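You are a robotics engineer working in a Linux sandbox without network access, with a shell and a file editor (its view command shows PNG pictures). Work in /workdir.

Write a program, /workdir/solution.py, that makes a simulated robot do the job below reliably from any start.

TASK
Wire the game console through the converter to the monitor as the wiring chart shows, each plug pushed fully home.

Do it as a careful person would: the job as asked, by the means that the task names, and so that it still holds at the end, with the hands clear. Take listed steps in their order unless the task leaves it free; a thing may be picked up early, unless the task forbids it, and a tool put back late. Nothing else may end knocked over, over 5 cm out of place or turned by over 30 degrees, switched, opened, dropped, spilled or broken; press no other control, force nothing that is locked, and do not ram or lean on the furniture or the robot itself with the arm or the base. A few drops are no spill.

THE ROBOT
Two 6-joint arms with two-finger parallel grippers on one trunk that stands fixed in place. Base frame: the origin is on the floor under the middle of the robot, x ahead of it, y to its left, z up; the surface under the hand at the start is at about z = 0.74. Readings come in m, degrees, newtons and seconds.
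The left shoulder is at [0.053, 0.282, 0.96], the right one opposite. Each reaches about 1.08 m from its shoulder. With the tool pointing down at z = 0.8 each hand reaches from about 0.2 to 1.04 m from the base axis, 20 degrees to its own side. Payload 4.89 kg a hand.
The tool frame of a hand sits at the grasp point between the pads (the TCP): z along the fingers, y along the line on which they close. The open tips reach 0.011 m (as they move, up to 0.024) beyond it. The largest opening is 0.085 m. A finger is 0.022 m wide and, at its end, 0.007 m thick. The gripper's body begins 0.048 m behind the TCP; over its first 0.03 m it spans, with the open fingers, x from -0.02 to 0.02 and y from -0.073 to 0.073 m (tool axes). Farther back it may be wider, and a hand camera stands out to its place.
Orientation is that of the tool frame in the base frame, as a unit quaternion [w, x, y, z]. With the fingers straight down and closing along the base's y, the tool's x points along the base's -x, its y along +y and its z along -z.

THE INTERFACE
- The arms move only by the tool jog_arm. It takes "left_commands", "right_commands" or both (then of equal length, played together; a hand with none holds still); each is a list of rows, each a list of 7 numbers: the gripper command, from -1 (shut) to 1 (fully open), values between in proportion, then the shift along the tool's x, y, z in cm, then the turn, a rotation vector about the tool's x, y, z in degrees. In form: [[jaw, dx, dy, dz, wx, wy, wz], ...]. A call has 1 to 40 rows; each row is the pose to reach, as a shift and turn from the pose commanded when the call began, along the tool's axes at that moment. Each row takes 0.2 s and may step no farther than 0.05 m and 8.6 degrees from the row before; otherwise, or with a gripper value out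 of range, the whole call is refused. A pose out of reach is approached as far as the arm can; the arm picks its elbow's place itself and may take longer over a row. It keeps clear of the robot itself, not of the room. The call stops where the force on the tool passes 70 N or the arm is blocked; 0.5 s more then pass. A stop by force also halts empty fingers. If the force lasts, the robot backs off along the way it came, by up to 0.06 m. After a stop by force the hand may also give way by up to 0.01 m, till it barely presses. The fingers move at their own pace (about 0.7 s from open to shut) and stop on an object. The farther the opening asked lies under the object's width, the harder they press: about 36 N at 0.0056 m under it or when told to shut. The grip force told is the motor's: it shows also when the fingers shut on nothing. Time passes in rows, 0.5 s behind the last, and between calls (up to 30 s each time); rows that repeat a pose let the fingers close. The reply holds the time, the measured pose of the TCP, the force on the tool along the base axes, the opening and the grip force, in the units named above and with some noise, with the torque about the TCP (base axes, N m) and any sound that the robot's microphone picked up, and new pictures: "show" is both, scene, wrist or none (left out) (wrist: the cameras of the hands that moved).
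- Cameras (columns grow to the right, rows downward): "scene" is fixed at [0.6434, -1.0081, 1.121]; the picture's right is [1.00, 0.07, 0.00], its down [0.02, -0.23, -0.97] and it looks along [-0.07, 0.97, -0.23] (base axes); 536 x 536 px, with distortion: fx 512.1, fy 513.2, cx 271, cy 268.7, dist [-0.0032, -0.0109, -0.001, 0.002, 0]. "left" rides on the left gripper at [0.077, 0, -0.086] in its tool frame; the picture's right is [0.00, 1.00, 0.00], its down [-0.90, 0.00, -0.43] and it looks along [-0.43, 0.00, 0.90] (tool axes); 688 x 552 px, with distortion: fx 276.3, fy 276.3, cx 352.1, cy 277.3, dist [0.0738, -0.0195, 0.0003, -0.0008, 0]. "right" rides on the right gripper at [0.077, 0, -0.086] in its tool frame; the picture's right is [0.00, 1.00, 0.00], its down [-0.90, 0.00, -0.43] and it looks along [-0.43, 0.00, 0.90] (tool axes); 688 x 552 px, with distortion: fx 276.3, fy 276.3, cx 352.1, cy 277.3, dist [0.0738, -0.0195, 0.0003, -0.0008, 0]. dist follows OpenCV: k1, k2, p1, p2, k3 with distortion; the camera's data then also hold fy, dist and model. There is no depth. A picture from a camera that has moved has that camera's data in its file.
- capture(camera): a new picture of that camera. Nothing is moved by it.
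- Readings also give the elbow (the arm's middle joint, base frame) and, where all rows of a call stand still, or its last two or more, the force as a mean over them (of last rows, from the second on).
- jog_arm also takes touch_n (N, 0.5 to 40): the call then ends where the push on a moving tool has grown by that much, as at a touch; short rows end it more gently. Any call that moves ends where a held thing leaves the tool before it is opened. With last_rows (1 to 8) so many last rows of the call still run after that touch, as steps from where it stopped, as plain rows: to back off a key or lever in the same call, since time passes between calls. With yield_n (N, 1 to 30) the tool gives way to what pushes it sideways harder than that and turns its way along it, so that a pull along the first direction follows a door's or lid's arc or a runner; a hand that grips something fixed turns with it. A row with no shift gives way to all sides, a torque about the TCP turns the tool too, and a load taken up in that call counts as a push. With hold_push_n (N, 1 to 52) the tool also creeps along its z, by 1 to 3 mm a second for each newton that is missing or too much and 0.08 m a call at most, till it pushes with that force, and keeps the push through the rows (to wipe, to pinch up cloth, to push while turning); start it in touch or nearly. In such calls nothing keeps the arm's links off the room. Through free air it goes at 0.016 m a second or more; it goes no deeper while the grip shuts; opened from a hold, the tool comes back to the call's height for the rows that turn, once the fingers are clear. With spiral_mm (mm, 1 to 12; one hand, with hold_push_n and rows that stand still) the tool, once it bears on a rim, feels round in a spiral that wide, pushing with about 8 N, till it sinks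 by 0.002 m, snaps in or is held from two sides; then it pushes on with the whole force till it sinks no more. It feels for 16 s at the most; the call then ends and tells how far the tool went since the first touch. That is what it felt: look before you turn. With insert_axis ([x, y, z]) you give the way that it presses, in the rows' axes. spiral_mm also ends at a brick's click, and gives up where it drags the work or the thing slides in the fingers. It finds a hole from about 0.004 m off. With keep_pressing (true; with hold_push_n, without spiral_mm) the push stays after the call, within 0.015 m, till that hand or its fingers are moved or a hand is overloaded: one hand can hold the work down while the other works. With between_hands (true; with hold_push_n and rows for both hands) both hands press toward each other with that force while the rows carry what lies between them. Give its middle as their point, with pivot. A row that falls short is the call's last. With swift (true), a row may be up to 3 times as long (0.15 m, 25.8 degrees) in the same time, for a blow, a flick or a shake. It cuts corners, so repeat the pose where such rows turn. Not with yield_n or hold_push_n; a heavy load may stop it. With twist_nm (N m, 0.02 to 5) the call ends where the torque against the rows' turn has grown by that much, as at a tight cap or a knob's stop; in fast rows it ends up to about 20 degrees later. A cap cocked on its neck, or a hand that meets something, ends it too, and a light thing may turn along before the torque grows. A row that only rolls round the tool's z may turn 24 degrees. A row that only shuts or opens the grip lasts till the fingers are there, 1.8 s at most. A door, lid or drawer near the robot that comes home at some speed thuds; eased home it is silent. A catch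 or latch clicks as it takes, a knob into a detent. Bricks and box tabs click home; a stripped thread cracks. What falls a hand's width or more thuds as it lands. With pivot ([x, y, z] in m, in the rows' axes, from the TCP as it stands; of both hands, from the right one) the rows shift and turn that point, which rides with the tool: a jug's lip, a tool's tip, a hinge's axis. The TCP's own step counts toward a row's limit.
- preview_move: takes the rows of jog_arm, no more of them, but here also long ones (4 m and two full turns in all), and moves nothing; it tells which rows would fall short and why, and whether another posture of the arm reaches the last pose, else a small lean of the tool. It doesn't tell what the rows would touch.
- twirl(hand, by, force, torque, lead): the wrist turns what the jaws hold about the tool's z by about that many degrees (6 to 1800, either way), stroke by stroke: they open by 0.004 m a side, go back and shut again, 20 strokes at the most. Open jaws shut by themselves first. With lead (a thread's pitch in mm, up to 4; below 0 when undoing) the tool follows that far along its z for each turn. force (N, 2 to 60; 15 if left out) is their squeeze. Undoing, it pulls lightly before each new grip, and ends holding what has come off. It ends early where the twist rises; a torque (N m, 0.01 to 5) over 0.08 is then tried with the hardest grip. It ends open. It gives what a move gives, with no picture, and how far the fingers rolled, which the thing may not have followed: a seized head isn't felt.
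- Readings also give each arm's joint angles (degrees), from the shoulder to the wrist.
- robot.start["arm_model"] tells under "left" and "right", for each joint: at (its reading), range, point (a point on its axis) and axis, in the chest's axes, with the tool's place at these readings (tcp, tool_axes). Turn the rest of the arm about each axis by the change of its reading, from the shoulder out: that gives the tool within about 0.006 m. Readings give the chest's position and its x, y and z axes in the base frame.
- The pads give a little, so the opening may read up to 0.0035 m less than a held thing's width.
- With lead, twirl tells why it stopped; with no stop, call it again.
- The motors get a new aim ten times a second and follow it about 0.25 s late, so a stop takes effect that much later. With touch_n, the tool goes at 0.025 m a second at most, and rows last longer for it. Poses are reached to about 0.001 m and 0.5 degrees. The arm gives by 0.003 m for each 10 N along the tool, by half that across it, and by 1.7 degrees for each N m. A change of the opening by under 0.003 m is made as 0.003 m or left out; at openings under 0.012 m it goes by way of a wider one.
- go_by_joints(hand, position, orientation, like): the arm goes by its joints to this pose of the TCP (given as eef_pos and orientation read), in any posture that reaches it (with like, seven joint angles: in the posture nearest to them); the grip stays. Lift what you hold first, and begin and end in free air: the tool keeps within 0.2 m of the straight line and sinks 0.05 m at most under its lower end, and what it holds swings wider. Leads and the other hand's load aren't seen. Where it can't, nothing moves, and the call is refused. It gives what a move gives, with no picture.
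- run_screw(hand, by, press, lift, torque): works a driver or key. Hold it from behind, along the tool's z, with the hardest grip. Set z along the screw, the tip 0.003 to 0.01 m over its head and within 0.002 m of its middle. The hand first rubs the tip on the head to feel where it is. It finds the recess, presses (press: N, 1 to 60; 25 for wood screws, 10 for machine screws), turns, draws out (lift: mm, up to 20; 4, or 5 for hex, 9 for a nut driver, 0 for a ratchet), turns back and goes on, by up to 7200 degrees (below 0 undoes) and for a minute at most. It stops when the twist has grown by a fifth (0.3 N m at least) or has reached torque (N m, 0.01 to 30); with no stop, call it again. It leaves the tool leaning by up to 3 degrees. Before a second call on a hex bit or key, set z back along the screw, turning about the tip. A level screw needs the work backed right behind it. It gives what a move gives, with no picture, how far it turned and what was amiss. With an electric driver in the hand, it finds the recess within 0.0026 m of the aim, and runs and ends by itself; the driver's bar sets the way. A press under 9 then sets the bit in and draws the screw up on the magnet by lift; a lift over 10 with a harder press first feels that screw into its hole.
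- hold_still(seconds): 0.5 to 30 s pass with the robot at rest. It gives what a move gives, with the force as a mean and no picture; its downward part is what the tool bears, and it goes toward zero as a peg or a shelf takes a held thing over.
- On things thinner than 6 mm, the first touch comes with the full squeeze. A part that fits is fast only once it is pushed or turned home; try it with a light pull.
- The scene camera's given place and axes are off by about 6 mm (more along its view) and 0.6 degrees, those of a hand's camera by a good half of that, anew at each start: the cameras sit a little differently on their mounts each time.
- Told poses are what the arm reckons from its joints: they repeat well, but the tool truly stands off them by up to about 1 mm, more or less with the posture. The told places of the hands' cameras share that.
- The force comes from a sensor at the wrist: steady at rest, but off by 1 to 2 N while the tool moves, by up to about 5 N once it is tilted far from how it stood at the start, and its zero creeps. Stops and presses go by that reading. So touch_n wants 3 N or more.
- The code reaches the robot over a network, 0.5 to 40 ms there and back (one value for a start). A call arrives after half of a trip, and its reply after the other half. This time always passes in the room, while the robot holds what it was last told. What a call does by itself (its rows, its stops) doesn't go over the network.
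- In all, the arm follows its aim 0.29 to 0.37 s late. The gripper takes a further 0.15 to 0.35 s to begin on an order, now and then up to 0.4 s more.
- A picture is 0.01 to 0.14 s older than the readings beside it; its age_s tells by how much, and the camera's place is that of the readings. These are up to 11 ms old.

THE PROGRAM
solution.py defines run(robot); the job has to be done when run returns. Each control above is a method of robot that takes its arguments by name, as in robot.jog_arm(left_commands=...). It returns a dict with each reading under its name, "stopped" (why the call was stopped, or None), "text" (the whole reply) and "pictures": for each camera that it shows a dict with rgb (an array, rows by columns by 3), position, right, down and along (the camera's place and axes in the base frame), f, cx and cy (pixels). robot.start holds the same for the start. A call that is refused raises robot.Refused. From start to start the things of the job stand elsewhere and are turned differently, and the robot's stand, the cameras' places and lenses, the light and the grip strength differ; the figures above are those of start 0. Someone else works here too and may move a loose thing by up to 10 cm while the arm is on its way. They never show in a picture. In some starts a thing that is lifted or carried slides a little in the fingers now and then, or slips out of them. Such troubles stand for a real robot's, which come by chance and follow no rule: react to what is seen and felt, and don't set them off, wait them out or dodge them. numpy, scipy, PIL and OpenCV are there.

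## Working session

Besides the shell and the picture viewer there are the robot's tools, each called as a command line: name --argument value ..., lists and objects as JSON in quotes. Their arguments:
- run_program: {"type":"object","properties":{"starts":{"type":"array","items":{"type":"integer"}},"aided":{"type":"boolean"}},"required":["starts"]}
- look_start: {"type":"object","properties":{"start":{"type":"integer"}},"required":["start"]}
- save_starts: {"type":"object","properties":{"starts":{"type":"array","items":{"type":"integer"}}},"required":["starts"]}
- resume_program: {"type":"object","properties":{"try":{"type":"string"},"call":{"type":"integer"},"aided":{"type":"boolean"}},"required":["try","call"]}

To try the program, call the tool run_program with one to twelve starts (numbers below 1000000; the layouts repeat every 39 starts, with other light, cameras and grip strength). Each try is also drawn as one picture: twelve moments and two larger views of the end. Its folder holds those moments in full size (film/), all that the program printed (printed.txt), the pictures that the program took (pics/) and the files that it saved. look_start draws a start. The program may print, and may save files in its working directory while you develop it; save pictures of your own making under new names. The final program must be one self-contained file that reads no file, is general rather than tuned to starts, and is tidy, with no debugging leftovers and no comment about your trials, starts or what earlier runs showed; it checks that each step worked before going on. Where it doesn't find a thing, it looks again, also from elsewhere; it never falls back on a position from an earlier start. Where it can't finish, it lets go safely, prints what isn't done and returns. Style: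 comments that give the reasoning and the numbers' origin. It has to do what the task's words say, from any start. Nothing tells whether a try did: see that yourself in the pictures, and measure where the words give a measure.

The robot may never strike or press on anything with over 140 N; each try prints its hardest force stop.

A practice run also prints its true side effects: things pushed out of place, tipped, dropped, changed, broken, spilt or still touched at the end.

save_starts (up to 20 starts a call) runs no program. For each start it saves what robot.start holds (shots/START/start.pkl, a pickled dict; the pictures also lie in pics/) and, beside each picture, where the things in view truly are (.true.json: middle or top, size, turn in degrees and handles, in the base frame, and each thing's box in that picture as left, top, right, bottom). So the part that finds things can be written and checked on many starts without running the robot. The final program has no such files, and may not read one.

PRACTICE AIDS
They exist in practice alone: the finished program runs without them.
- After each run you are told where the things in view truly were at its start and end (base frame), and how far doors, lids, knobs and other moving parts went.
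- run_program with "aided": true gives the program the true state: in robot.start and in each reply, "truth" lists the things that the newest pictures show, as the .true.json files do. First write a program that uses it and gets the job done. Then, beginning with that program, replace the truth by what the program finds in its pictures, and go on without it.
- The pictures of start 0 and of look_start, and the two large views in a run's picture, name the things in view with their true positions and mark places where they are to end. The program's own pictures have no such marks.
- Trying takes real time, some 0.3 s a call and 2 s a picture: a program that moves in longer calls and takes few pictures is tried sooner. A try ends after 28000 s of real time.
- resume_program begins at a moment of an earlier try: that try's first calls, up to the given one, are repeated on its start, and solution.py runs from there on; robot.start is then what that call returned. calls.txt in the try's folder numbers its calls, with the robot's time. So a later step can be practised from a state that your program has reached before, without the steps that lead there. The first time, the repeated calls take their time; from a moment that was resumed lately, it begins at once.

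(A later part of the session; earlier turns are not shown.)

```bash
cd /workdir; sed -n 420,767p src/p5*.py; cat src/dev.py
```

```text
    def inspect(self, plug, arms):
        """Look closely at a plug from above and behind, with the fingers set to take it."""
        opening, grasp = plug.kind.width + SLACK, Hold.planned(plug.kind, 0).pose(plug)
        for arm, lean, up, forward in itertools.product(arms, (0, 15), (65, 90, 130), (35, 10, 60, -15)):
            pose = replace(grasp, lean=lean).moved(forward, 0, up)
            if self.room(pose, opening) > 8 and self.reaches(arm, pose):
                self.use(arm)
                self.travel(pose, opening)
                return arm.look()
        raise Setback('the hand cannot get above the plug')

    def free_place(self, clutter, port, arm, pose, swing):
        """Where a pinch at a pose, which turns the plug by a swing, had best take it:
        the shift and the plug at its new place, or None."""
        plug, kind = clutter.plug, clutter.plug.kind
        front = pose.place + (plug.front - pose.place) @ turn('z', swing).T
        options = []
        for distance, angle in lattice([20, 35, 50, 70, 95], range(0, 360, 20)):
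            shift = distance * ahead(plug.heading + angle)
            goal = replace(plug, front=front + shift, heading=plug.heading + swing)
            options.append((clutter.round_plug(goal, 6) + 0.6 * distance, shift, goal))
        for _, shift, goal in sorted(options, key=lambda option: option[0]):
            ends = goal.point(np.array([kind.tip + 5, -kind.length - 12]))
            around = at_height(goal.middle, TABLE) + 35 * np.array([ahead(a) for a in range(0, 360, 45)])
            way = [replace(pose, place=pose.place + share * shift) for share in (1.0, 0.3, 0.6)]
            if (self.bench().distance(around).max() < 1
                    and all(device.distance(ends).min() > 5 for device in self.devices.values())
                    and all(self.room(p, kind.width + SLACK) > 0 for p in way)
                    and self.reaches(arm, way[0]) and self.plan(goal, port, 8)):
                return shift, goal
        return None

    def plan_fetch(self, clutter, port):
        """The arm, the pinch and its pose, the shift and the goal that bring a plug out
        from among other leads or from beside a device, or None. Fingers that lean,
        or stand askew to the lead, get closer to a device."""
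        options = []
        for pinch, lean, skew in itertools.product(clutter.pinches(), (0, 15, -15, 30, -30), (0, 30, -30)):
            if skew and pinch.width > 8:
                continue   # wide parts want the pads square
            width = pinch.width + 0.35 * abs(skew)
            cost = (clutter.under_fingers(pinch.place, pinch.heading + skew, width) * (1 if pinch.gap else 3)
                    + pinch.penalty + abs(lean) + abs(skew))
            options += [(cost, pinch, width, lean, skew, about) for about in (0, 180)]
        for arm_cost, arm, (_, pinch, width, lean, skew, about) in sorted(
                ((option[0] + 15 * i, arm, option) for i, arm in enumerate(self.arms) for option in options),
                key=lambda entry: entry[0]):
            heading = pinch.heading + skew + about
            pose = fingertips_at(pinch.place + 0.2 * lean * ahead(heading), heading, lean, pinch.width,
                                 max(pinch.gap - 0.1 * abs(lean), 0))
            if self.room(pose, width + SLACK) > 1 and self.reaches(arm, pose, pose.moved(up=60)):
                found = self.free_place(clutter, port, arm, pose, skew)
                if found:
                    return arm, pose, width, *found
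        return None

    def take(self, pose, width):
        """Bring the fingers down round something of this width, and shut them."""
        arm = self.arm
        self.travel(pose.moved(up=16), width + SLACK)
        pose = arm.near(pose)
        arm.move(pose, step=4, touch_n=7)
        if np.linalg.norm(arm.pose.place - pose.place) > 3:
            arm.move(arm.aim.moved(up=60))
            raise Setback('the fingers did not get down round the lead')
        arm.grip(0)

    def fetch(self, arm, pose, width, shift):
        """Pinch a lead, lift it over the cords that lie about, and put it down a shift away."""
        self.use(arm)
        self.take(pose, width)
        low = arm.aim
        if arm.opening > 1.5:
            arm.move(low.moved(up=10), replace(low, place=low.place + shift + 10 * UP), step=10, touch_n=7)
            arm.move(replace(arm.aim, place=at_height(arm.aim.place, low.place[2])), step=4, touch_n=6)
        self.let_go(max(width, arm.opening))

    def approach(self, port):
        """Find the plug for a port and, if cords or a device are in the way of the fingers,
        fetch it to a free place. Returns it, the hold and whether cords are still near."""
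        self.survey([port.socket.kind])
        fetches = 0
        for _ in range(9):
            known = self.plug_for(port)
            if known is None:
                raise Setback('its plug is not in sight')
            plan = self.plan(known, port)
            view = self.inspect(known, plan[:1] if plan else self.arms)
            self.forget(known)
            plug = next((p for p in self.note_plugs(view) if p.kind is known.kind and abs(wrap(p.heading - known.heading)) < 25
                         and np.linalg.norm(p.middle - known.middle) < 20), None)
            if plug is None:
                continue
            plan, clutter = self.plan(plug, port), Clutter(plug, view, self.hidden(view))
            crowded = clutter.round_plug(plug) > 12
            fetch = self.plan_fetch(clutter, port) if not plan or crowded and fetches < 3 else None
            if fetch:
                self.fetch(*fetch[:4])
                self.forget(plug)
                self.loose.insert(0, fetch[4])
                fetches += 1
            elif not plan:
                raise Setback('the hand cannot get at its plug')
            elif plan[0] is self.arm:
                return plug, plan[1], crowded
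        raise Setback('its plug does not come to lie free')

    def holds(self, kind):
        """The pads give by up to a millimetre; a cord caught with the plug adds more than two."""
        return -2.5 < self.arm.opening - kind.width < 1.5

    def pick(self, port):
        """Grip the plug for a port where it lies. Returns that plug and the hold."""
        plug, hold, crowded = self.approach(port)
        arm, kind = self.arm, plug.kind
        self.take(hold.pose(plug), kind.width)
        gripped = arm.pose
        if arm.opening > kind.width / 2 and not crowded:
            # Its stiff cord can hold a plug tilted. It turns in the pads from 8 N on, and lies flat at 22 N.
            arm.move(arm.aim.moved(up=-18), step=2, touch_n=25)
        if not self.holds(kind):
            self.let_go(kind.width)
            self.duds.append(plug.middle)
            raise Setback('the fingers did not close on the plug')
        # The pads centre the plug; along its length it stays where it lay, and the bench sets its height.
        front = (plug.front - at_height(gripped.place, arm.pose.place[2])) @ arm.pose.axes
        return plug, replace(hold, front=front * [1, 0, 1])

    def ease_off(self):
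        """Take back a push, so that the hand does not spring forward."""
        load = -self.arm.force @ ahead(self.arm.pose.heading)
        if load > 6:
            self.arm.move(self.arm.aim.moved(-GIVE * (load - 3)))

    def let_go(self, width):
        self.ease_off()
        self.arm.grip(width + SLACK)
        self.arm.move(self.arm.aim.moved(-3, 0, 60), step=20)

    def lay_down(self, plug, hold):
        """Lay a held plug on the bench: at the given place, or as near it as its cord allows."""
        arm, grasp = self.arm, hold.pose(plug)
        if arm.opening > 2:
            with contextlib.suppress(Setback):
                self.go(arm, grasp.moved(up=25), height=CARRY_HEIGHT, touch_n=10)
            arm.move(replace(arm.aim, place=at_height(arm.aim.place, grasp.place[2])), step=4, touch_n=6)
        self.let_go(hold.kind.width)

    # -- plugging it in

    def offset(self, view, signs, parts):
        """How well a level plug matches its expected outline in a picture, and by
        how much it seems to lie further ahead and further left."""
        score, shift = match_outline(view, signs, parts, 14)
        middle = parts[0].mean(0)
        seen = view.on_level(view.project(middle) + shift, middle[2])
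        return score, *((seen - middle) @ turn('z', bearing(middle - parts[1].mean(0))))[:2]

    def carry(self, kind, pose):
        """Carry a plug, stopping where its cord pulls. A cord that runs round a device's
        foot gives at 10 to 14 N, half of what shifts the device: it is then drawn
        out a little further than needed, so that it hangs slack afterwards."""
        arm = self.arm
        onward = np.sign((pose.place - arm.aim.place) @ ahead(pose.heading + 90))
        arrived = (self.go(arm, pose, height=CARRY_HEIGHT, touch_n=7)
                   or all(self.go(arm, p, height=CARRY_HEIGHT, touch_n=15) for p in (pose.moved(-15, 35 * onward), pose)))
        if not self.holds(kind):
            raise Setback('the plug slipped in the fingers')
        if not arrived:
            raise Setback('the cord is caught')

    def aim_at(self, hold, port):
        """Carry the plug to above and before its socket, look at both, and return
        the pose that has it home."""
        arm, kind = self.arm, hold.kind
        for _ in range(3):
            home = hold.pose(self.seated_plug(port))
            self.carry(kind, replace(home, lean=max(home.lean, 12)).moved(-kind.tip - 22, 0, 45))
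            view = arm.look()
            held = hold.parts_at(arm.pose)
            score, slip, _ = self.offset(view, evidence(view, kind.colour), held)
            if score < 0.35 or abs(slip) > 2.5:
                raise Setback('the plug slipped in the fingers')
            if not self.refit(view, port.model, held):
                raise Setback('the device is no longer there')
            if port.model is MONITOR and self.access(self.devices[MONITOR]) < 1:
                raise Setback('the converter is in the way')
            seen = hold.pose(self.seated_plug(port))
            if np.linalg.norm(seen.place - home.place) < 15:
                return arm.near(seen)
        raise Setback('the device does not stay put')

    def enter(self, home, kind):
        """Put the tip into the socket, which forgives 1.5 mm. If it meets the front
        instead, try again that much to each side. Returns the pose that has it home."""
        arm = self.arm
        if not arm.move(home.moved(-kind.tip - 11, 0, 8), home.moved(-kind.tip - 6), step=20):
            raise Setback('something is in the way before the socket')
        for left, up in 1.8 * np.array([(0, 0), (0, 1), (0, -1), (1, 0), (-1, 0), (0, 2), (0, -2)]):
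            mouth = home.moved(-kind.tip, left, up)
            arm.move(mouth.moved(-4), mouth.moved(4.5), step=1.5)   # a front gives 14 N at this depth
            if -arm.force @ ahead(home.heading) < 9:
                return home.moved(0, left, up)
            arm.move(mouth.moved(-4), step=4)
        arm.move(home.moved(-kind.tip - 20), step=8)
        raise Setback('the plug did not find the socket')

    def push(self, home):
        """Push with some 25 N: the aim lies 8 mm beyond home for the arm's give, and
        leans by the degree that the wrist yields. Returns whether the plug snapped in."""
        snaps = self.arm.snaps
        self.arm.move(replace(home, lean=home.lean + 1).moved(8), step=1.5, touch_n=25)
        return self.arm.snaps > snaps

    def jab(self, drop):
        """A plug that rubs in its socket shoves the monitor along, which slides
        at 15 N. A quick push lets the monitor's mass hold against it."""
        arm, snaps = self.arm, self.arm.snaps
        self.ease_off()
        arm.move(arm.aim.moved(-1, 0, -drop))
        arm.move(arm.aim.moved(14))
        return arm.snaps > snaps

    def insert(self, hold, port):
        arm, kind, snaps = self.arm, hold.kind, self.arm.snaps
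        home = self.enter(self.aim_at(hold, port), kind)
        if arm.snaps > snaps or self.push(home) or self.jab(0) or self.jab(3):
            return
        self.ease_off()
        arm.move(arm.aim.moved(-kind.tip - 20), step=4)
        raise Setback('the plug did not go home')

    def connect(self, port):
        plug, hold = self.pick(port)
        try:
            self.insert(hold, port)
        except Setback:
            self.lay_down(plug, hold)
            raise
        self.let_go(hold.kind.width)
        self.forget(plug)
        self.seated.add(port)

    # -- checking

    def see_to(self, port, gap):
        """Grip a doubtful plug, which may stand a gap short of home, and push it. If
        that did not help the time before, take it out, to be put in afresh."""
        plug, kind = self.seated_plug(port), port.socket.kind
        plan = self.plan(plug, port, margin=-1)
        self.doubts[port] += 1
        if not plan:
            raise Setback('the hand cannot get at a doubtful plug')
        arm, hold = plan
        self.use(arm)
        home = arm.unwrapped(hold.pose(plug).moved(-2))   # 2 mm further back: the pads must not meet the front
        self.travel(home.moved(-gap, 0, 40), kind.width + 2 * SLACK)
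        arm.move(arm.near(home).moved(-gap), step=8, touch_n=6)
        arm.grip(0)
        if not self.holds(kind):
            if arm.opening < kind.width:
                self.seated.remove(port)
        elif self.doubts[port] == 2:
            self.seated.remove(port)
            arm.move(arm.aim.moved(-kind.tip - 20), step=4)
            return self.lay_down(replace(plug, front=at_height(plug.point(-90), TABLE + kind.height / 2)), hold)
        else:
            self.push(arm.near(home))
        return self.let_go(kind.width)

    def check(self):
        """Look at the plugs in each device and see to those that are not home. A plug pops
        as it comes loose; if the pictures do not account for the pops, all are pushed.
        Returns whether all was well."""
        gaps, doubtful, gone = {}, [], []
        for model in (model for model, sockets in self.taken().items() if sockets):
            device = self.devices[model]
            view = self.look_from(Pose(device.point(0, 130, -55), device.heading, 10))
            if view is None or not self.refit(view, model):
                raise Setback(f'the {model.name} is no longer there')
            for port in (port for port in ORDER if port in self.seated and port.model is model):
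                kind, parts = port.socket.kind, self.seated_plug(port).parts()
                signs = dark_evidence(view, parts[0]) if kind.colour == 'black' else evidence(view, kind.colour)
                score, forward, left = self.offset(view, signs, parts)
                if score < 0.3 or forward < -kind.tip - 2:
                    gone.append(port)
                    continue
                gaps[port] = max(-forward, 0)
                # The picture tells a plug's place to about a millimetre.
                if (score < 0.6 or not -1.5 < forward < 3 or abs(left) > 2) and self.doubts[port] < 3:
                    doubtful.append(port)
        self.seated.difference_update(gone)
        if sum(arm.pops for arm in self.arms) > len(gone + doubtful):
            doubtful = list(gaps)
        for arm in self.arms:
            arm.pops = 0
        for port in doubtful:
            self.see_to(port, gaps[port])
        return not doubtful and not gone

    # -- the whole

    def next_port(self, tries):
        """Of the earliest stage, the port whose cord buries the fewest other plugs.
        One that has failed three times waits until the end."""
        def rank(port):
            stage = next(number for number, ports in enumerate(STAGES) if port in ports)
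            return tries[port] >= 3, stage, self.covers(port) + 0.03 * ORDER.index(port) + 0.1 * tries[port]

        return min((port for port in ORDER if port not in self.seated and tries[port] < TRIES), default=None, key=rank)

    def work(self):
        """Returns True once a last look has shown every plug home."""
        tries = dict.fromkeys(ORDER, 0)
        for _ in range(TRIES * len(ORDER)):
            port, self.spared = None, self.seated
            try:
                self.find_devices()
                self.make_room()
                if len(self.seated) == len(ORDER) or any(arm.pops for arm in self.arms):
                    if self.check() and len(self.seated) == len(ORDER):
                        return True
                    continue
                if not any(tries.values()):
                    self.survey(KINDS)
                port = self.next_port(tries)
                if port is None:
                    break
                if tries[port] >= 3:   # the only way to it may lead past other plugs
                    self.spared = set()
                tries[port] += 1
                self.connect(port)
            except Setback as setback:
                print(f'{port or "Setback"}: {setback}')
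        return False


def run(robot):
    job = Wiring(robot)
    done = job.work()
    with contextlib.suppress(Setback):
        job.park(job.arm or job.arms[0])
    missing = [str(port) for port in ORDER if port not in job.seated]
    if missing:
        print('Not done: no plug in', ', '.join(missing))
    elif not done:
        print('Not done: the last check of the plugs')


# ---- development hooks (not part of the final program)
import pickle as _pk, sys as _sys, traceback as _tb
_LOG = open('log.txt', 'w'); _V = []; _N = [0]; _T = [0]
_print = print
def log(*a):
    _print(f'[{_N[0]} t{_T[0]:.0f}]', *a, file=_LOG, flush=True)
def print(*a):
    log('PRINT', *a)
    if str(a[0]).startswith('Not done'): _print(*a)
def _r(x, n=1): return np.round(np.asarray(x, float), n).tolist()
def _f(x):
    if isinstance(x, Pose): return f'P{_r(x.place)} h{x.heading:.1f} l{x.lean:.1f}'
    if isinstance(x, Plug): return f'<{x.kind.name} {_r(x.front[:2])} h{x.heading:.0f} s{x.score:.2f}>'
    if isinstance(x, Device): return f'<{x.model.name} {_r(x.origin[:2])} h{x.heading:.1f} s{x.score:.2f} v{x.shown:.2f}>'
    if isinstance(x, Hold): return f'H({x.kind.name} l{x.lean} {_r(x.front)})'
    if isinstance(x, View): return f'view{getattr(x, "n", "")}'
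    if isinstance(x, Arm): return x.side
    if isinstance(x, (Kind, Model)): return x.name
    if isinstance(x, Socket): return x.label
    if isinstance(x, Wiring): return ''
    if isinstance(x, dict): return ' '.join(_f(v) for v in x.values())
    if isinstance(x, list) and x and isinstance(x[0], np.ndarray): return ''
    if isinstance(x, list) and x and isinstance(x[0], Device): return _f((x[0], x[-1]))
    if isinstance(x, (list, tuple, set)): return '(' + ' '.join(_f(v) for v in x) + ')'
    if isinstance(x, np.ndarray): return str(_r(x)) if x.size < 7 else 'arr'
    if isinstance(x, (float, np.floating)): return f'{x:.2f}'
    return str(x)
def _wrap(owner, name, args=True):
    g = globals()
    f = g.get(name) if owner is None else getattr(owner, name, None)
    if f is None: return
    def w(*a, **k):
        r = f(*a, **k); log(name, _f(a) if args else '', '->', _f(r)); return r
    if owner is None: g[name] = w
    else: setattr(owner, name, w)
for _n in 'next_port approach plan_fetch pick offset enter push jab note_plugs lay_down aim_at slide_path see_to check'.split(): _wrap(Wiring, _n, _n in ('see_to',))
_wrap(None, 'search_devices', False)
_refit = Wiring.refit
def _refit2(self, view, model, held=()):
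    b = self.devices[model]; r = _refit(self, view, model, held); log('refit', _f(b), '->', r, _f(self.devices[model])); return r
Wiring.refit = _refit2
_jog = Arm.jog
def _jog2(self, rows, **o):
    ok = _jog(self, rows, **o); r = self.reply; _N[0] += 1; _T[0] = r['t']
    f = self.force @ turn('z', self.pose.heading)
    log('  jog', self.side[0], len(rows), {k: (_r(v, 2) if not isinstance(v, str) else v) for k, v in o.items()} or '', _f(self.pose), 'F', _r(f), 'w', _r(self.opening), (r['stopped'] or '').split('): ', 1)[-1][:70],
        {k: v for k, v in r.items() if not k.startswith(('left', 'right', 'chest', 'stop')) and k not in ('t', 'text', 'stopped', 'pictures', 'truth')} or '', '' if ok or r['stopped'] else 'SHORT')
    return ok
Arm.jog = _jog2
_look = Arm.look
_JOB = [None]
def _look2(self):
    v = _look(self); v.n = len(_V); pic = self.reply['pictures'][self.side]; J = _JOB[0]
    cv2.imwrite(f'v{v.n:03d}.png', pic['rgb'][..., ::-1])
    _V.append(dict(pic={k: x for k, x in pic.items() if k != 'rgb'}, tcp=v.tcp, axes=v.tool_axes, mount=self.mount, w=v.opening, call=_N[0], by=_sys._getframe(1).f_code.co_name,
                   side=self.side, pose=tuple(vars(self.pose).values()), truth=self.reply.get('truth'),
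                   devices=[(d.model.name, d.origin, d.heading) for d in J.devices.values()], seated=[str(p) for p in J.seated]))
    _pk.dump(_V, open('views.pkl', 'wb')); log('VIEW', v.n, _V[-1]['by'])
    return v
Arm.look = _look2
_cl = Clutter.__init__
def _cl2(self, plug, view, hidden):
    _cl(self, plug, view, hidden); log('clutter', _f(plug), f'{self.round_plug(plug):.0f}')
Clutter.__init__ = _cl2
_work = Wiring.work
def _work2(self):
    r = _work(self)
    try:
        row = self.devices[CONVERTER]
        self.look_from(Pose(row.point(0, 270, -170), row.heading, 15)); self.look_from(Pose(row.point(0, 270, -60), row.heading, 62))
    except Exception as e: log('no last look', e)
    return r
Wiring.work = _work2
_init = Wiring.__init__
def _init2(self, robot):
    _init(self, robot); _JOB[0] = self
Wiring.__init__ = _init2
_run = run
def run(robot):
    try: _run(robot)
    except Exception:
        log(_tb.format_exc()); _print(_tb.format_exc()[-600:])
    _print('t', _T[0], 'seated', len(_JOB[0].seated))
```

```bash
cd /workdir; cat src/p1*.py src/p2*.py
```

```text
# ------------------------------------------------- the gripper and its camera

FULL_OPENING = 85.0


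def tip_reach(opening):
    """How far the fingertips stand beyond the TCP: 24 when shut, less as they
    swing out on links of 57.15 that are upright at an opening of 9.8."""
    return 24.0 - 57.15 + np.sqrt(57.15 ** 2 - (opening / 2 - 4.9) ** 2)


def gripper_parts(opening):
    """The gripper as convex parts, each an array of corners in the tool frame."""
    half, tip = opening / 2, tip_reach(opening)
    inner = np.array([half + 7.8, tip - 47.5])   # the finger's two hinges
    outer = inner + [17.9, -6.5]
    swing = np.radians(41.1) - np.arcsin((half - 4.9) / 57.15)
    elbow = [30.6 + 31.7 * np.cos(swing - 0.12), -86.6 + 31.7 * np.sin(swing - 0.12)]
    ring = np.array([ahead(a)[:2] for a in range(0, 360, 45)])

    def link(a, b, radius):
        return np.vstack([a + radius * ring, b + radius * ring])

    def slab(y0, y1, z0, z1):
        return lattice([y0, y1], [z0, z1])

    side = [(slab(half, half + 7.5, tip - 37.5, tip), 11),         # pad
            (slab(half + 7, half + 14, tip - 45, tip - 7), 7.5),   # finger's back
            (link(inner, outer, 8), 9),
            (link([12.7, -80], inner, 7.5), 17.5),
            (link(elbow, outer, 8), 13.5),
            (slab(0, 15, -90, -49), 11.5),                         # palm
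            (np.array([[0, -55], [15, -56], [38, -72], [38, -90], [0, -90]]), 19)]
    return [np.array([[x, sign * y, z] for y, z in outline for x in (-depth, depth)], float)
            for outline, depth in side for sign in (1, -1)]


class Camera:
    """A lens at a place; its axes are the picture's right, down and along."""

    def __init__(self, picture, place, axes):
        self.place, self.axes = place, axes
        self.matrix = np.array([[picture['f'], 0, picture['cx']],
                                [0, picture.get('fy', picture['f']), picture['cy']],
                                [0, 0, 1]])
        self.distortion = np.array(picture.get('dist', np.zeros(5)), float)
        self.shape = picture['rgb'].shape[:2]

    def project(self, points):
        """Pixels of points; those behind or far beside the lens land far outside."""
        seen = (points - self.place) @ self.axes
        depth = np.maximum(seen[..., 2], 1.0)
        x, y = seen[..., 0] / depth, seen[..., 1] / depth
        k1, k2, p1, p2, k3 = self.distortion
        r2 = np.minimum(x * x + y * y, 3.0)   # the polynomial holds to the corners only
        gain = 1 + r2 * (k1 + r2 * (k2 + r2 * k3))
        u = x * gain + 2 * p1 * x * y + p2 * (r2 + 2 * x * x)
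        v = y * gain + 2 * p2 * x * y + p1 * (r2 + 2 * y * y)
        return np.stack([u, v], -1) * np.diag(self.matrix)[:2] + self.matrix[:2, 2]

    def rays(self, pixels):
        flat = cv2.undistortPoints(np.asarray(pixels, float).reshape(-1, 1, 2),
                                   self.matrix, self.distortion).reshape(-1, 2)
        return np.c_[flat, np.ones(len(flat))] @ self.axes.T

    def all_rays(self):
        return self.rays(lattice(*map(np.arange, self.shape))[:, ::-1]).astype(np.float32)

    def on_level(self, pixel, z):
        """Where the ray of a pixel meets the level plane at height z."""
        ray = self.rays(pixel)[0]
        return self.place + ray * (z - self.place[2]) / min(ray[2], -1e-3)

    def resample(self, image, points):
        """The picture's values at a two-dimensional grid of points."""
        pixels = np.clip(self.project(points), -9, 9999).astype(np.float32)
        return cv2.remap(image, pixels, None, cv2.INTER_LINEAR)

    def cover(self, parts):
        """Mask of the pixels that small convex parts cover."""
        mask = np.zeros(self.shape, np.uint8)
        for corners in parts:
            pixels = np.clip(self.project(corners), -4000, 4000).astype(np.int32)
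            cv2.fillConvexPoly(mask, cv2.convexHull(pixels), 1)
        return mask > 0


# Straight edges of the open gripper's outline as its camera sees it (tool frame,
# side of positive y): the pad's end, its lower and its far edge, and two
# edges of the palm. The background lies to the right of each as it runs.
OUTLINE = np.array([[[11.0, 48.0, 7.2], [11.0, 43.0, 7.2]],
                    [[7.0, 42.45, 10.15], [-6.0, 42.45, 10.15]],
                    [[-10.65, 42.5, 5.0], [-10.65, 42.5, -22.0]],
                    [[11.0, 13.5, -49.35], [11.0, 8.5, -49.35]],
                    [[10.95, 6.3, -49.72], [10.86, 1.3, -51.02]]])
MOUNT_PLACE = np.array([76.8, 0.0, -86.2])   # the camera's nominal place and axes
MOUNT_AXES = turn('zy', [90, -25.48])


def calibrate_mount(pictures):
    """The camera's true place and axes in the tool frame, from pictures with
    the fingers open. The told ones are off by some 3 mm, twice what a socket
    forgives; the gripper's own outline fixes them to a few tenths."""
    points, tangents = [], []
    for (start, end), count in zip(OUTLINE, (5, 8, 14, 8, 8)):
        for mirror in (np.array([1, 1, 1]), np.array([1, -1, 1])):
            steps = (np.arange(count)[:, None] + 0.5) / count
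            points.append((start + steps * (end - start)) * mirror)
            tangents.append(np.tile((end - start) * mirror * mirror[1], (count, 1)))
    points, tangents = np.vstack(points), np.vstack(tangents)

    def mounted(error):
        twist = Rotation.from_rotvec(error[3:6], degrees=True).as_matrix()
        return Camera(pictures[0], MOUNT_PLACE + error[:3], MOUNT_AXES @ twist)

    camera = mounted(np.zeros(6))
    along = camera.project(points + 0.01 * tangents) - camera.project(points)
    outward = along[:, ::-1] * [-1, 1] / np.linalg.norm(along, axis=1)[:, None]
    greys = [ndimage.gaussian_filter(p['rgb'].mean(2), 0.7) for p in pictures]

    # First the shift with the best dark-to-bright step all round the outline.
    shifts = lattice(np.arange(-8, 8.1, 0.8), np.arange(-6.4, 6.5, 0.8), np.arange(-11, 11.1, 1.0))
    pixels = camera.project(points - shifts[:, None])
    contrast = 0
    for grey in greys:
        soft = ndimage.gaussian_filter(np.sqrt(grey), 1.2)
        step = sample(soft, pixels + 3 * outward) - sample(soft, pixels - 3 * outward)
        contrast = contrast + np.clip(step, -1, 3).sum(1)
    error = np.r_[shifts[np.argmax(contrast)], np.zeros(4)]

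    # Then all six freedoms, and a seventh for blur that fattens the outline.
    spread = np.array([2.4, 1.8, 3.5, 0.22, 0.22, 0.22, 0.2])
    for reach in (5.0, 3.5, 2.0):
        pixels = mounted(error).project(points)
        offsets = np.arange(-reach, reach + 0.01, 0.25)
        lines = pixels[:, None] + offsets[:, None] * outward[:, None]
        edges, weights = [], []
        for grey in greys:
            slope = sample(grey, lines + outward[:, None]) - sample(grey, lines - outward[:, None])
            peak, height = slope.argmax(1), slope.max(1)
            crest = np.maximum(slope - height[:, None] / 2, 0) * (abs(offsets - offsets[peak, None]) < 2)
            edges.append(pixels + outward * (crest @ offsets / (crest.sum(1) + 1e-9))[:, None])
            weights.append((height > 18) & (peak > 0) & (peak < len(offsets) - 1))
        edges, weights = np.array(edges), np.array(weights) / (0.2 * np.sqrt(len(greys)))

        def misfit(trial):
            gaps = ((edges - mounted(trial).project(points)) * outward).sum(-1) - trial[6]
            return np.r_[(tempered(gaps, 0.5) * weights).ravel(), trial / spread]

        error = optimize.least_squares(misfit, error).x
    camera = mounted(error)
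    return camera.place, camera.axes


class View(Camera):
    """A picture of a hand camera, placed by the tool's pose and the mount."""

    def __init__(self, picture, tcp, tool_axes, mount, opening):
        super().__init__(picture, tcp + tool_axes @ mount[0], tool_axes @ mount[1])
        self.tcp, self.tool_axes, self.opening = tcp, tool_axes, opening
        self.rgb = picture['rgb'].astype(np.float32)
        own = self.cover([tcp + part @ tool_axes.T for part in gripper_parts(opening)])
        self.clear = ~grown(own, 3)   # where the hand is not in the way
        self.colours = lead_colours(self.rgb, self.clear)


# ----------------------------------------------------------------- the things

@dataclass(frozen=True)
class Kind:
    """A kind of plug. Its frame sits in the middle of the body's front face,
    with x towards the metal tip."""
    name: str
    colour: str
    width: float
    height: float
    straight: float    # length of the body with parallel sides
    length: float      # of the whole body, which tapers behind that
    tail: float        # width at the body's rear end
    tip: float         # length of the metal tip
    mouth: tuple       # width and height of the socket that takes it
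    round: bool = False

    def section(self, x, width, height):
        if self.round or width < 8:
            corners = np.array([ahead(a)[:2] for a in range(0, 360, 30)])
        else:   # flat bodies have bevelled edges
            corners = np.vstack([lattice([-1, 1], [-0.7, 0.7]), lattice([-0.88, 0.88], [-1, 1])])
        return np.c_[np.full(len(corners), x), corners * [width / 2, height / 2]]

    def parts(self):
        """The body and the sleeve round the cord, as convex parts."""
        body = [self.section(0, self.width, self.height),
                self.section(-self.straight, self.width, self.height),
                self.section(-self.length, self.tail, 0.75 * self.height)]
        sleeve = [self.section(-self.length, 6.5, 6.5), self.section(-self.length - 12, 4, 4)]
        return [np.vstack(body), np.vstack(sleeve)]


VIDEO = Kind('video', 'blue', 34, 15, 26, 37, 20, 6.5, (17.5, 8.5))
JACK = Kind('sound', 'green', 11.3, 11.3, 24, 30, 8.5, 13.7, (4, 4), round=True)
BARREL = Kind('round power', 'red', 11.3, 11.3, 24, 30, 8.5, 9, (6.3, 6.3), round=True)
USB = Kind('flat power', 'red', 17, 10, 21.5, 30.5, 9.5, 8.5, (12.5, 5))
SCREEN = Kind('screen', 'black', 21, 11, 21.5, 30.5, 12, 8.3, (14.7, 5))
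KINDS = (VIDEO, JACK, BARREL, USB, SCREEN)
COLOURS = ('blue', 'green', 'red', 'black')


@dataclass(frozen=True)
class Socket:
    label: str
    offset: float        # to the right of the front's middle
    label_width: float
    kind: Kind


@dataclass(frozen=True)
class Model:
    """A device: the sockets on its front and the boxes that it fills, each as
    (left, right, front, back, top) from the middle of the front's foot."""
    name: str
    sockets: tuple
    boxes: tuple


SOCKET_HEIGHT, LABEL_HEIGHT, LETTER_SIZE = 34.3, 48.5, 5.6   # above the bench
CONSOLE = Model('console', (Socket('PHONES', -62.3, 34.3, JACK),
                            Socket('SOUND OUT', -8.0, 44.2, JACK),
                            Socket('VIDEO OUT', 56.0, 44.0, VIDEO)),
                ((-100, 100, 0, 250, 69),))
CONVERTER = Model('converter', (Socket('VIDEO IN', -50.2, 35.5, VIDEO),
                                Socket('5 V IN', 5.7, 22.7, BARREL),
                                Socket('SCREEN OUT', 53.7, 44.2, SCREEN)),
                  ((-85, 85, 0, 101, 63), (-35, 50, 45, 82, 80), (-97, 97, -2, 112, 12)))
MONITOR = Model('monitor', (Socket('5 V OUT', -84.0, 32.0, USB),
                            Socket('INPUT A', -28.0, 32.6, SCREEN),
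                            Socket('INPUT B', 28.0, 32.6, SCREEN),
                            Socket('SOUND IN', 84.0, 39.0, JACK)),
                ((-114, 114, 0, 150, 62), (-114, 114, 90, 150, 226)))
MODELS = (CONSOLE, CONVERTER, MONITOR)
# The converter is screwed to the bench, so the bench's top and the wall behind
# it (with a light switch that stands out) are boxes measured from the converter.
BENCH = Model('bench', (), ((-355, 385, -305, 335, 0),))
WALL = Model('wall', (), ((-1500, 1500, 320, 900, 1500),))

# The wiring chart, a row for each lead.
CHART = {'blue': ((CONSOLE, 'VIDEO OUT'), (CONVERTER, 'VIDEO IN')),
         'green': ((CONSOLE, 'SOUND OUT'), (MONITOR, 'SOUND IN')),
         'red': ((CONVERTER, '5 V IN'), (MONITOR, '5 V OUT')),
         'black': ((CONVERTER, 'SCREEN OUT'), (MONITOR, 'INPUT B'))}


@dataclass(eq=False)
class Device:
    """Where a device stands: the middle of its front's foot, and the heading
    in which plugs go in."""
    model: Model
    origin: np.ndarray
    heading: float
    score: float = 0.0   # how well the front matched when last seen
    shown: float = 0.0   # and how much of it was in view

    @property
    def axes(self):
        """To the right, up and into the device, one to a row."""
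        return np.array([ahead(self.heading - 90), UP, ahead(self.heading)])

    def point(self, right, height, depth=0.0):
        return self.origin + np.stack(np.broadcast_arrays(right, height, depth), -1) @ self.axes

    def mouth(self, socket):
        return self.point(socket.offset, SOCKET_HEIGHT)

    def bounds(self):
        return [(np.array([left, 0, front]), np.array([right, top, back]))
                for left, right, front, back, top in self.model.boxes]

    def distance(self, points):
        """How far points lie from the device (0 inside it)."""
        local = (points - self.origin) @ self.axes.T
        return np.min([np.linalg.norm(local - np.clip(local, low, high), axis=-1) for low, high in self.bounds()], 0)

    def hides(self, view, margin=2.0):
        """Mask of the pixels whose rays meet the device."""
        start = (view.place - self.origin) @ self.axes.T
        pace = 1 / (self.axes @ view.all_rays.T + 1e-9)
        mask = False
        for low, high in self.bounds():
            a, b = (low - margin - start)[:, None] * pace, (high + margin - start)[:, None] * pace
            mask = mask | (np.maximum(np.minimum(a, b).max(0), 0) < np.maximum(a, b).min(0))
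        return mask.reshape(view.shape)


@dataclass(eq=False)
class Plug:
    """Where a plug is: the middle of its body's front face and its heading."""
    kind: Kind
    front: np.ndarray
    heading: float
    score: float = 0.0

    def point(self, forward, left=0.0):
        axes = np.array([ahead(self.heading), ahead(self.heading + 90)])
        return self.front + np.stack(np.broadcast_arrays(forward, left), -1) @ axes

    @property
    def middle(self):
        return self.point(-self.kind.length / 2)

    def parts(self):
        return [self.front + part @ turn('z', self.heading).T for part in self.kind.parts()]
```

```bash
cd /workdir; cat src/p3*.py; cat tools/lay.py tools/t20.py tools/t19.py tools/sub.py sm lg
```

```text
# ------------------------------------------------------------ finding devices

FACE_GRAIN = 0.25                      # a drawn front has pixels of this size
FACE_TOP, FACE_BOTTOM = 55.0, 26.0     # and spans these heights


def face_reach(model):
    return max(abs(s.offset) + s.label_width / 2 for s in model.sockets) + 4


@functools.lru_cache
def drawn_face(model):
    """The front as it should look, 1 for ink: each socket with its label above."""
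    reach = face_reach(model)
    face = Image.new('L', (round(2 * reach / FACE_GRAIN), round((FACE_TOP - FACE_BOTTOM) / FACE_GRAIN)))
    font = ImageFont.load_default(60)

    def box(offset, height, size):
        return [round(v / FACE_GRAIN) for v in (reach + offset - size[0] / 2, FACE_TOP - height - size[1] / 2, *size)]

    for socket in model.sockets:
        words = Image.new('L', (600, 100))
        ImageDraw.Draw(words).text((10, 10), socket.label, 255, font, stroke_width=1.5)
        x, y, w, h = box(socket.offset, LABEL_HEIGHT, (socket.label_width, LETTER_SIZE))
        face.paste(words.crop(words.getbbox()).resize((w, h)), (x, y))
        x, y, w, h = box(socket.offset, SOCKET_HEIGHT, socket.kind.mouth)
        draw = ImageDraw.Draw(face)
        (draw.ellipse if socket.kind.round else draw.rectangle)((x, y, x + w - 1, y + h - 1), 200)
    return np.asarray(face, np.float32) / 255


def face_samples(model, step, blur):
    """Offsets and heights of a grid on the front, and the blurred ink there."""
    reach = face_reach(model)
    right, height = np.meshgrid(np.arange(-reach + 1, reach - 1, step[0]),
                                np.arange(FACE_TOP - 1, FACE_BOTTOM + 1, -step[1]))
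    soft = ndimage.gaussian_filter(drawn_face(model), np.array(blur)[::-1] / FACE_GRAIN)
    return right, height, sample(soft, np.stack([reach + right, FACE_TOP - height], -1) / FACE_GRAIN - 0.5)


def ink(view, hidden, size):
    """How much darker than its surroundings each pixel is, for marks up to size
    pixels thick, and where that can be told: not on the hand, a lead or what is hidden."""
    grey = view.rgb.mean(2)
    paper = cv2.morphologyEx(cv2.GaussianBlur(grey, (0, 0), 1), cv2.MORPH_CLOSE, disc(size / 2))
    tinted = sum(view.colours[c] for c in COLOURS if c != 'black') > 0.5
    known = (view.clear & ~hidden & ~grown(tinted, 1)).astype(np.float32)
    return np.clip(1 - grey / (paper + 1), 0, 0.7) * known, known


def fit_device(view, hidden, device, taken):
    """Shift and turn a device until its drawn front matches the picture best.
    The score is their correlation; taken are the sockets that plugs hide."""
    offset = device.point(0, LABEL_HEIGHT) - view.place
    pixel = np.linalg.norm(offset) / view.matrix[0, 0]
    facing = offset @ ahead(device.heading) / np.linalg.norm(offset)
    if facing < 0.2:
        return replace(device, score=0.0)
    marks, known = ink(view, hidden, 11 / pixel + 2)

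    def moved(change):
        return replace(device, origin=device.point(change[0], 0, change[1]), heading=device.heading + change[2])

    change = np.zeros(3)
    for blur, stride in ((1.6, 1.5), (0.5, 0.4)):
        across = np.hypot(blur, 0.7 * pixel)
        right, height, wanted = face_samples(device.model, (across, 1.0), (across, across / facing))
        soft = cv2.GaussianBlur(marks, (0, 0), blur / pixel)
        free = np.ones(right.shape, bool)
        for socket in taken:
            free &= (abs(right - socket.offset) > socket.kind.width / 2 + 10) | (height > LABEL_HEIGHT - 4)
        weight = free * sample(known, view.project(moved(change).point(right, height)))
        shown = (weight * wanted).sum() / (free * wanted).sum()
        if shown < 0.15:
            return replace(device, score=0.0)
        weight /= weight.sum()
        wanted = wanted - (weight * wanted).sum()

        def mismatch(trial):
            seen = sample(soft, view.project(moved(trial).point(right, height)))
            seen -= (weight * seen).sum()
            return -(weight * seen * wanted).sum() / np.sqrt(
                ((weight * seen ** 2).sum() + 0.01 ** 2) * (weight * wanted ** 2).sum())

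        best = optimize.minimize(mismatch, change, method='Nelder-Mead', options={
            'initial_simplex': change + stride * np.vstack([np.zeros(3), np.eye(3)]), 'xatol': 0.03, 'fatol': 1e-3})
        change = best.x
    return replace(moved(change), score=-best.fun, shown=shown)


def search_devices(view, hidden, models, centre, radius, headings, taken):
    """The best match of each model's front within a radius of a place and at
    the given headings. For each height on a front, the picture's ink is laid
    on the level plane of that height; a front is then a row in all these maps."""
    grain, rise = 2.0, 3.0
    pixel = np.linalg.norm(at_height(centre, TABLE) - view.place) / view.matrix[0, 0]
    marks = cv2.GaussianBlur(ink(view, hidden, 12 / pixel + 2)[0], (0, 0), 1.2 / pixel)
    half = int((radius + 120) / grain)
    steps = np.arange(-half, half + 1) * grain
    level = at_height(centre, TABLE) + np.dstack([*np.meshgrid(steps, steps), np.zeros((len(steps),) * 2)])
    faces = {model: face_samples(model, (grain, rise), (1.8, 2.2)) for model in models}
    maps = [view.resample(marks, level + height * UP) for height in faces[models[0]][1][:, 0]]
    size = cv2.getOptimalDFTSize(len(steps))
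    within = np.hypot(*np.meshgrid(steps, steps)) <= radius
    found = {model: [] for model in models}
    for heading in headings:
        axes = np.array([ahead(heading - 90), ahead(heading)])[:, :2].T
        warp = np.c_[axes, half - axes @ [half, half]]
        rows = np.array([cv2.warpAffine(m, warp, m.shape, flags=cv2.INTER_LINEAR | cv2.WARP_INVERSE_MAP) for m in maps])
        spectrum, mean, power = fft.rfft(rows, size), rows.mean(0), (rows ** 2).mean(0)
        for model, (right, _, wanted) in faces.items():
            wanted = (wanted - wanted.mean()) / (wanted.std() * wanted.size)
            count = wanted.shape[1]
            match = fft.irfft(np.einsum('hyk,hk->yk', spectrum, fft.rfft(wanted, size).conj()), size)
            match = np.roll(match, count // 2, 1)[:, :len(steps)]
            spread = cv2.blur(power, (count, 1)) - cv2.blur(mean, (count, 1)) ** 2
            match = within * match / np.sqrt(np.maximum(spread, 0) + 0.012 ** 2)
            row, column = np.unravel_index(match.argmax(), match.shape)
            origin = (at_height(centre, TABLE) + steps[row] * ahead(heading)
                      + (steps[column] - right[0, count // 2]) * ahead(heading - 90))
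            found[model].append(Device(model, origin, heading, match[row, column]))
    best = {}
    for model, guesses in found.items():
        rivals = []
        for guess in sorted(guesses, key=lambda d: -d.score):
            if len(rivals) < 3 and all(np.linalg.norm(guess.origin - d.origin) > 15 for d in rivals):
                rivals.append(guess)
        best[model] = max((fit_device(view, hidden, d, taken[model]) for d in rivals),
                          key=lambda d: d.score * min(1.0, 0.4 + d.shown))
    return best


# -------------------------------------------------------------- finding plugs

def ramp(values, low, high):
    return np.clip((values - low) / (high - low), 0, 1)


def lead_colours(rgb, clear):
    """How surely each pixel shows a lead of each colour, from 0 to 1.
    Tints are log ratios to the bench, the commonest thing in view, which
    takes out the camera's colour cast; each ramp lies midway between two classes."""
    smooth = cv2.GaussianBlur(rgb, (0, 0), 0.6) + 12   # keeps grain in the dark from reading as tint
    grey = smooth.mean(2)
    bench = np.median(smooth[clear & (grey > np.percentile(grey[clear], 40))], axis=0)
    red, green, blue = np.log(smooth / bench).transpose(2, 0, 1)
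    cool, leafy = blue - red, green - (red + blue) / 2
    shares = {'blue': ramp(cool, 0.45, 0.75) * ramp(leafy, 0.35, 0.2),
              'green': ramp(leafy, 0.15, 0.4) * ramp(green - red, 0.1, 0.3),
              'red': ramp(red - green, 0.35, 0.7)}
    # Shadows on the bench get as dark as the sheen on a black plug, but are warmer.
    small = cv2.resize(grey, None, fx=0.25, fy=0.25, interpolation=cv2.INTER_AREA)
    around = cv2.resize(cv2.morphologyEx(small, cv2.MORPH_CLOSE, disc(10)), grey.shape[::-1])
    limit = 0.36 + 0.24 * ramp(cool, -0.15, 0.12)
    tinted = cv2.dilate(np.minimum(2 * sum(shares.values()), 1), disc(1))
    shares['black'] = ramp(grey / around - limit, 0.06, -0.06) * (1 - tinted)
    return {colour: (share * clear).astype(np.float32) for colour, share in shares.items()}


def evidence(view, colour, hidden=np.False_):
    """+1 where a pixel has a lead's colour, -1 where it has not, and 0 where
    that cannot be told: behind the hand, a device or another lead."""
    others = sum(view.colours[c] for c in COLOURS if c != colour and c != 'black')
    others = cv2.dilate(np.minimum(others, 1), disc(1))
    own = view.colours[colour]
    return ((own - (1 - own) * (1 - others)) * (view.clear & ~hidden)).astype(np.float32)


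def dark_evidence(view, part):
    """The same for a black plug before a dark device: +1 where a pixel is about
    as dark as the place where the plug should be."""
    grey = cv2.GaussianBlur(view.rgb.mean(2), (0, 0), 0.6) + 12
    own = np.median(grey[view.cover([part])])
    return ((2 * ramp(grey / own, 1.45, 1.15) - 1) * view.clear).astype(np.float32)


def match_outline(view, signs, parts, slack):
    """Slide the outline of a plug's parts over the evidence by up to slack mm.
    Returns the best score (1 if the outline is filled and nothing of that
    colour lies round it) and the shift in pixels."""
    body = parts[0].mean(0)
    pixel = (body - view.place) @ view.axes[:, 2] / view.matrix[0, 0]
    if pixel < 0.1:
        return -1.0, np.zeros(2)
    rim, play = int(np.ceil(2.5 / pixel)), int(np.ceil(slack / pixel))
    hulls = [cv2.convexHull(view.project(part).astype(np.float32))[:, 0] for part in parts]
    low = np.floor(np.vstack(hulls).min(0)) - rim
    size = (np.ceil(np.vstack(hulls).max(0)) + rim + 1 - low).astype(int)
    if size.max() > 400:
        return -1.0, np.zeros(2)
    layers = []
    for hull in hulls:   # drawn four times too fine, for smooth edges
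        fine = np.zeros(4 * size[::-1], np.uint8)
        cv2.fillConvexPoly(fine, np.round((hull - low) * 4 + 1.5).astype(np.int32), 255)
        layers.append(cv2.resize(fine, size, interpolation=cv2.INTER_AREA) / np.float32(255))
    inside = np.maximum(*layers)
    around = np.maximum(cv2.dilate(layers[0], disc(rim)) - inside, 0)
    pattern = (inside / inside.sum() - around / around.sum()) / 2
    patch = cv2.warpAffine(signs, np.c_[np.eye(2), play - low], size + 2 * play, flags=cv2.INTER_NEAREST)
    scores = cv2.matchTemplate(patch, pattern, cv2.TM_CCORR)
    crest = np.maximum(scores - scores.max() + 0.04, 0)
    return scores.max(), np.array(ndimage.center_of_mass(crest))[::-1] - play


def fit_plug(view, signs, plug, turns, slack):
    """The best match of a plug among turns about its middle, within slack mm."""
    results = []
    for angle in turns:
        trial = replace(plug, heading=wrap(plug.heading + angle))
        trial.front = plug.middle + plug.kind.length / 2 * ahead(trial.heading)
        trial.score, shift = match_outline(view, signs, trial.parts(), slack)
        trial.front += view.on_level(view.project(plug.middle) + shift, plug.front[2]) - plug.middle
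        results.append(trial)
    return max(results, key=lambda p: p.score)


def distinct(plugs):
    """The plugs, the clearest first, without those that are a clearer one over again."""
    kept = []
    for plug in sorted(plugs, key=lambda p: -p.score):
        if all(p.kind.colour != plug.kind.colour or np.linalg.norm(p.middle - plug.middle) > 0.9 * p.kind.width
               for p in kept):
            kept.append(plug)
    return kept


def find_plugs(view, hidden, bench):
    """The plugs that lie on the bench in a picture, the clearest first. A plug is
    a stretch of a lead's colour that is much wider than the cord, yet no wide patch."""
    grain = 2.0
    left, right, front, back, _ = bench.model.boxes[0]
    across, depth = np.meshgrid(np.arange(left, right, grain), np.arange(front, back, grain))
    level = bench.point(across, 6, depth)
    plugs = []
    for colour in COLOURS:
        signs = evidence(view, colour, hidden)
        shares = view.resample(view.colours[colour] * ~hidden, level)
        dense = cv2.GaussianBlur(shares, (0, 0), 4 / grain)
        promise = (dense > 0.5) * (dense - 0.6 * cv2.GaussianBlur(shares, (0, 0), 14 / grain))
        for _ in range(9):
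            spot = np.unravel_index(promise.argmax(), promise.shape)
            if promise[spot] < 0.3:
                break
            fits = []
            for kind in (k for k in KINDS if k.colour == colour):
                plug = Plug(kind, at_height(level[spot], TABLE + kind.height / 2) + [kind.length / 2, 0, 0], 0.0)
                plug = fit_plug(view, signs, plug, np.arange(0, 360, 15), 14)
                plug = fit_plug(view, signs, plug, (-8, -4, 0, 4, 8, 172, 176, 180, 184, 188), 5)
                fits.append(fit_plug(view, signs, plug, np.arange(-3, 3.1, 1), 2))
            plug = max(fits, key=lambda p: p.score)
            promise[np.linalg.norm(level - level[spot], axis=-1) < 14] = 0
            if plug.score > 0.5:
                promise[np.linalg.norm(level - plug.middle, axis=-1) < max(plug.kind.width, 25) * 0.7] = 0
                plugs.append(plug)
    return distinct(plugs)
from ds import *
TR=load('view/TR.pkl'); DEV=load('view/DEV.pkl')
class R: start=None
def world(s):
    R.start=load(f'shots/{s}/start.pkl'); W=Wiring(R)
    o,h=DEV[s][:2]
    if s==14: o,h=np.array([711,24.3,740]),0
    W.devices={CONVERTER:Device(CONVERTER,at_height(o,740),h)}
    plugs=[]
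    for t in TR[s]:
        n=t['name']; c=1000*np.array(t['centre']); hd=t.get('yaw',0)+90
        if n=='game console': W.devices[CONSOLE]=Device(CONSOLE,at_height(c-125*ahead(hd),740),hd)
        if n=='rig monitor': W.devices[MONITOR]=Device(MONITOR,at_height(c-75*ahead(hd),740),hd)
        if n.endswith('plug'):
            k={'video':VIDEO,'sound':JACK,'screen':SCREEN}.get(n.split()[0]) or (USB if t['size'][0]>.015 else BARREL)
            plugs.append(Plug(k,at_height(c+k.length/2*ahead(hd),740+k.height/2),hd)); plugs[-1].t=t
    if MONITOR in W.devices and W.access(W.devices[MONITOR])<3: W.devices[MONITOR]=W.slide_path()[-1]
    return W,plugs
from ds import *
import time
class R: start=None
ims=[]
for run in sys.argv[1:]:
    s=int(run.split('start')[1]); R.start=load(f'shots/{s%39}/start.pkl'); W=Wiring(R)
    for i,d in enumerate(load(f'runs/{run}/views.pkl')):
        if d['by']!='inspect': continue
        v=runview(run,i); W.devices=v.devices; W.seated={p for p in ORDER if str(p) in d['seated']}; W.spared=W.seated
        h=W.hidden(v); P=find_plugs(v,h,W.bench())
        P=[p for p in P if abs(p.kind.width+SLACK-d['w'])<3 and abs(wrap(p.heading-d['pose'][1]))<15 and np.linalg.norm((p.middle-v.tcp)[:2])<70]
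        if not P: continue
        p=P[0]; c=Clutter(p,v,h); g=c.round_plug(p)
        port=next(q for q in ORDER if q.socket.kind is p.kind and q not in W.seated)
        plan=W.plan(p,port); t=time.time()
        if g<=12 and plan: continue
        f=W.plan_fetch(c,port)
        im=big(v,1)
        for q in c.pinches(): cv2.circle(im,v.project(at_height(q.place,743)).astype(int),2,(255,255,255),-1)
        if f:
            for part in f[4].parts(): cv2.polylines(im,[cv2.convexHull(v.project(part).astype(np.int32))],True,(255,255,0),1)
            for sg in (1,-1): cv2.polylines(im,[cv2.convexHull(v.project(f[1].place+lattice([-11,11],sg*(f[2]/2+np.array([5,12.5])),[24])@f[1].axes.T).astype(np.int32))],True,(0,255,255),1)
        x,y=v.project(p.middle).astype(int); x=np.clip(x,140,540); y=np.clip(y,140,410)
        ims.append(text(cv2.resize(im[y-140:y+140,x-140:x+140],(200,200)),f'{s}:{i} c{g:.0f} {"" if plan else "NO"} {time.time()-t:.1f} {"l%d"%f[1].lean if f else "--"}'))
save('view/a.png',tile(ims[:32],8))
print(len(ims))
from ds import *
import time
class R: start=None
bad=0
for s in range(39):
    R.start=load(f'shots/{s}/start.pkl'); t=time.time()
    try:
        W=Wiring(R)
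    except Exception as e:
        print(s,'init',repr(e)); continue
    out=[]
    for a in W.arms:
        t=time.time()
        pose=a.unwrapped(a.parked); ok=None
        for level, shift in lattice([270,320,370, 290], [0, 40, 80]):
            start, end = (a.eased(p.at_least(level), shift) for p in (a.aim, pose))
            way = [start.towards(end, share) for share in np.linspace(0, 1, 15)]
            if W.reaches(a,*way): ok=(level,shift);break
        out.append((a.side,ok,np.round(a.parked.place).tolist(),round(a.parked.heading),round(time.time()-t,2)))
    if s<4 or any(o[1]!=(270,0) for o in out): print(s,out)
def sub(f,a,b):
    f='/workdir/src/'+f; s=open(f).read(); assert s.count(a)==1,(f,a,s.count(a)); open(f,'w').write(s.replace(a,b))
def between(f,a,b,new):
    f='/workdir/src/'+f; s=open(f).read(); i=s.index(a); j=s.index(b,i) if b else len(s); open(f,'w').write(s[:i]+new+s[j:])
#!/usr/bin/env python3
# sm RUN...: one-line story of a run
import sys,re
for run in sys.argv[1:]:
    out=[]
    for l in open(f'/workdir/runs/{run}/log.txt'):
        m=re.match(r'\[(\d+) t\d+\] +(.*)',l)
        if not m:
            if 'Error' in l: out.append(l.strip())
            continue
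        n,t=m.groups()
        if t.startswith('next_port'): w=t.split('-> ')[1].split(); out.append(f'|{n} {w[0][:4]}.'+''.join(w[1:])[:5])
        elif t.startswith('VIEW') and 'inspect' in t: out.append('v'+t.split()[1])
        elif t.startswith('clutter'):
            if int(t.split()[-1])>12: out.append('c'+t.split()[-1])
        elif t.startswith('plan_fetch'): out.append('nofetch' if t.endswith('None') else 'FETCH')
        elif t.startswith('push') and t.endswith('False'): out.append('nosnap')
        elif t.startswith('jab'): out.append('jab'+t.split('-> ')[1][0])
        elif t.startswith('PRINT'): out.append(f'[{n} '+t[6:].split(': ',1)[-1].replace('the ','')+']')
        elif t.startswith('see_to'): out.append(f'{n}SEE'+t[7:].split('->')[0])
        elif t.startswith('check'): out.append('check'+t.split('-> ')[1][0])
        elif t.startswith('jog'):
            for k in ("pop",'thud','leant','blocked','passed','SHORT'):
                if k in t: out.append(f'{k}@{n}!')
    print(run[9:]+':',' '.join(out))
#!/bin/bash
# lg RUN FROM TO [width]: compact log of calls FROM..TO
awk -v a=$2 -v b=$3 '{n=substr($1,2)+0; if ($1 ~ /^\[[0-9]/) c=n; if (c>=a && c<=b) print}' runs/$1/log.txt | grep -v "'show'" | sed -E "s/ +/ /g; s/ t[0-9]+\]/]/; s/\{'touch_n': ([0-9]+)\.0\}/T\1/; s/the force on the tool changed by.*/TOUCH/; s/([0-9])\.[0-9],/\1,/g; s/, /,/g; s/jog //" | cut -c1-${4:-150}
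```

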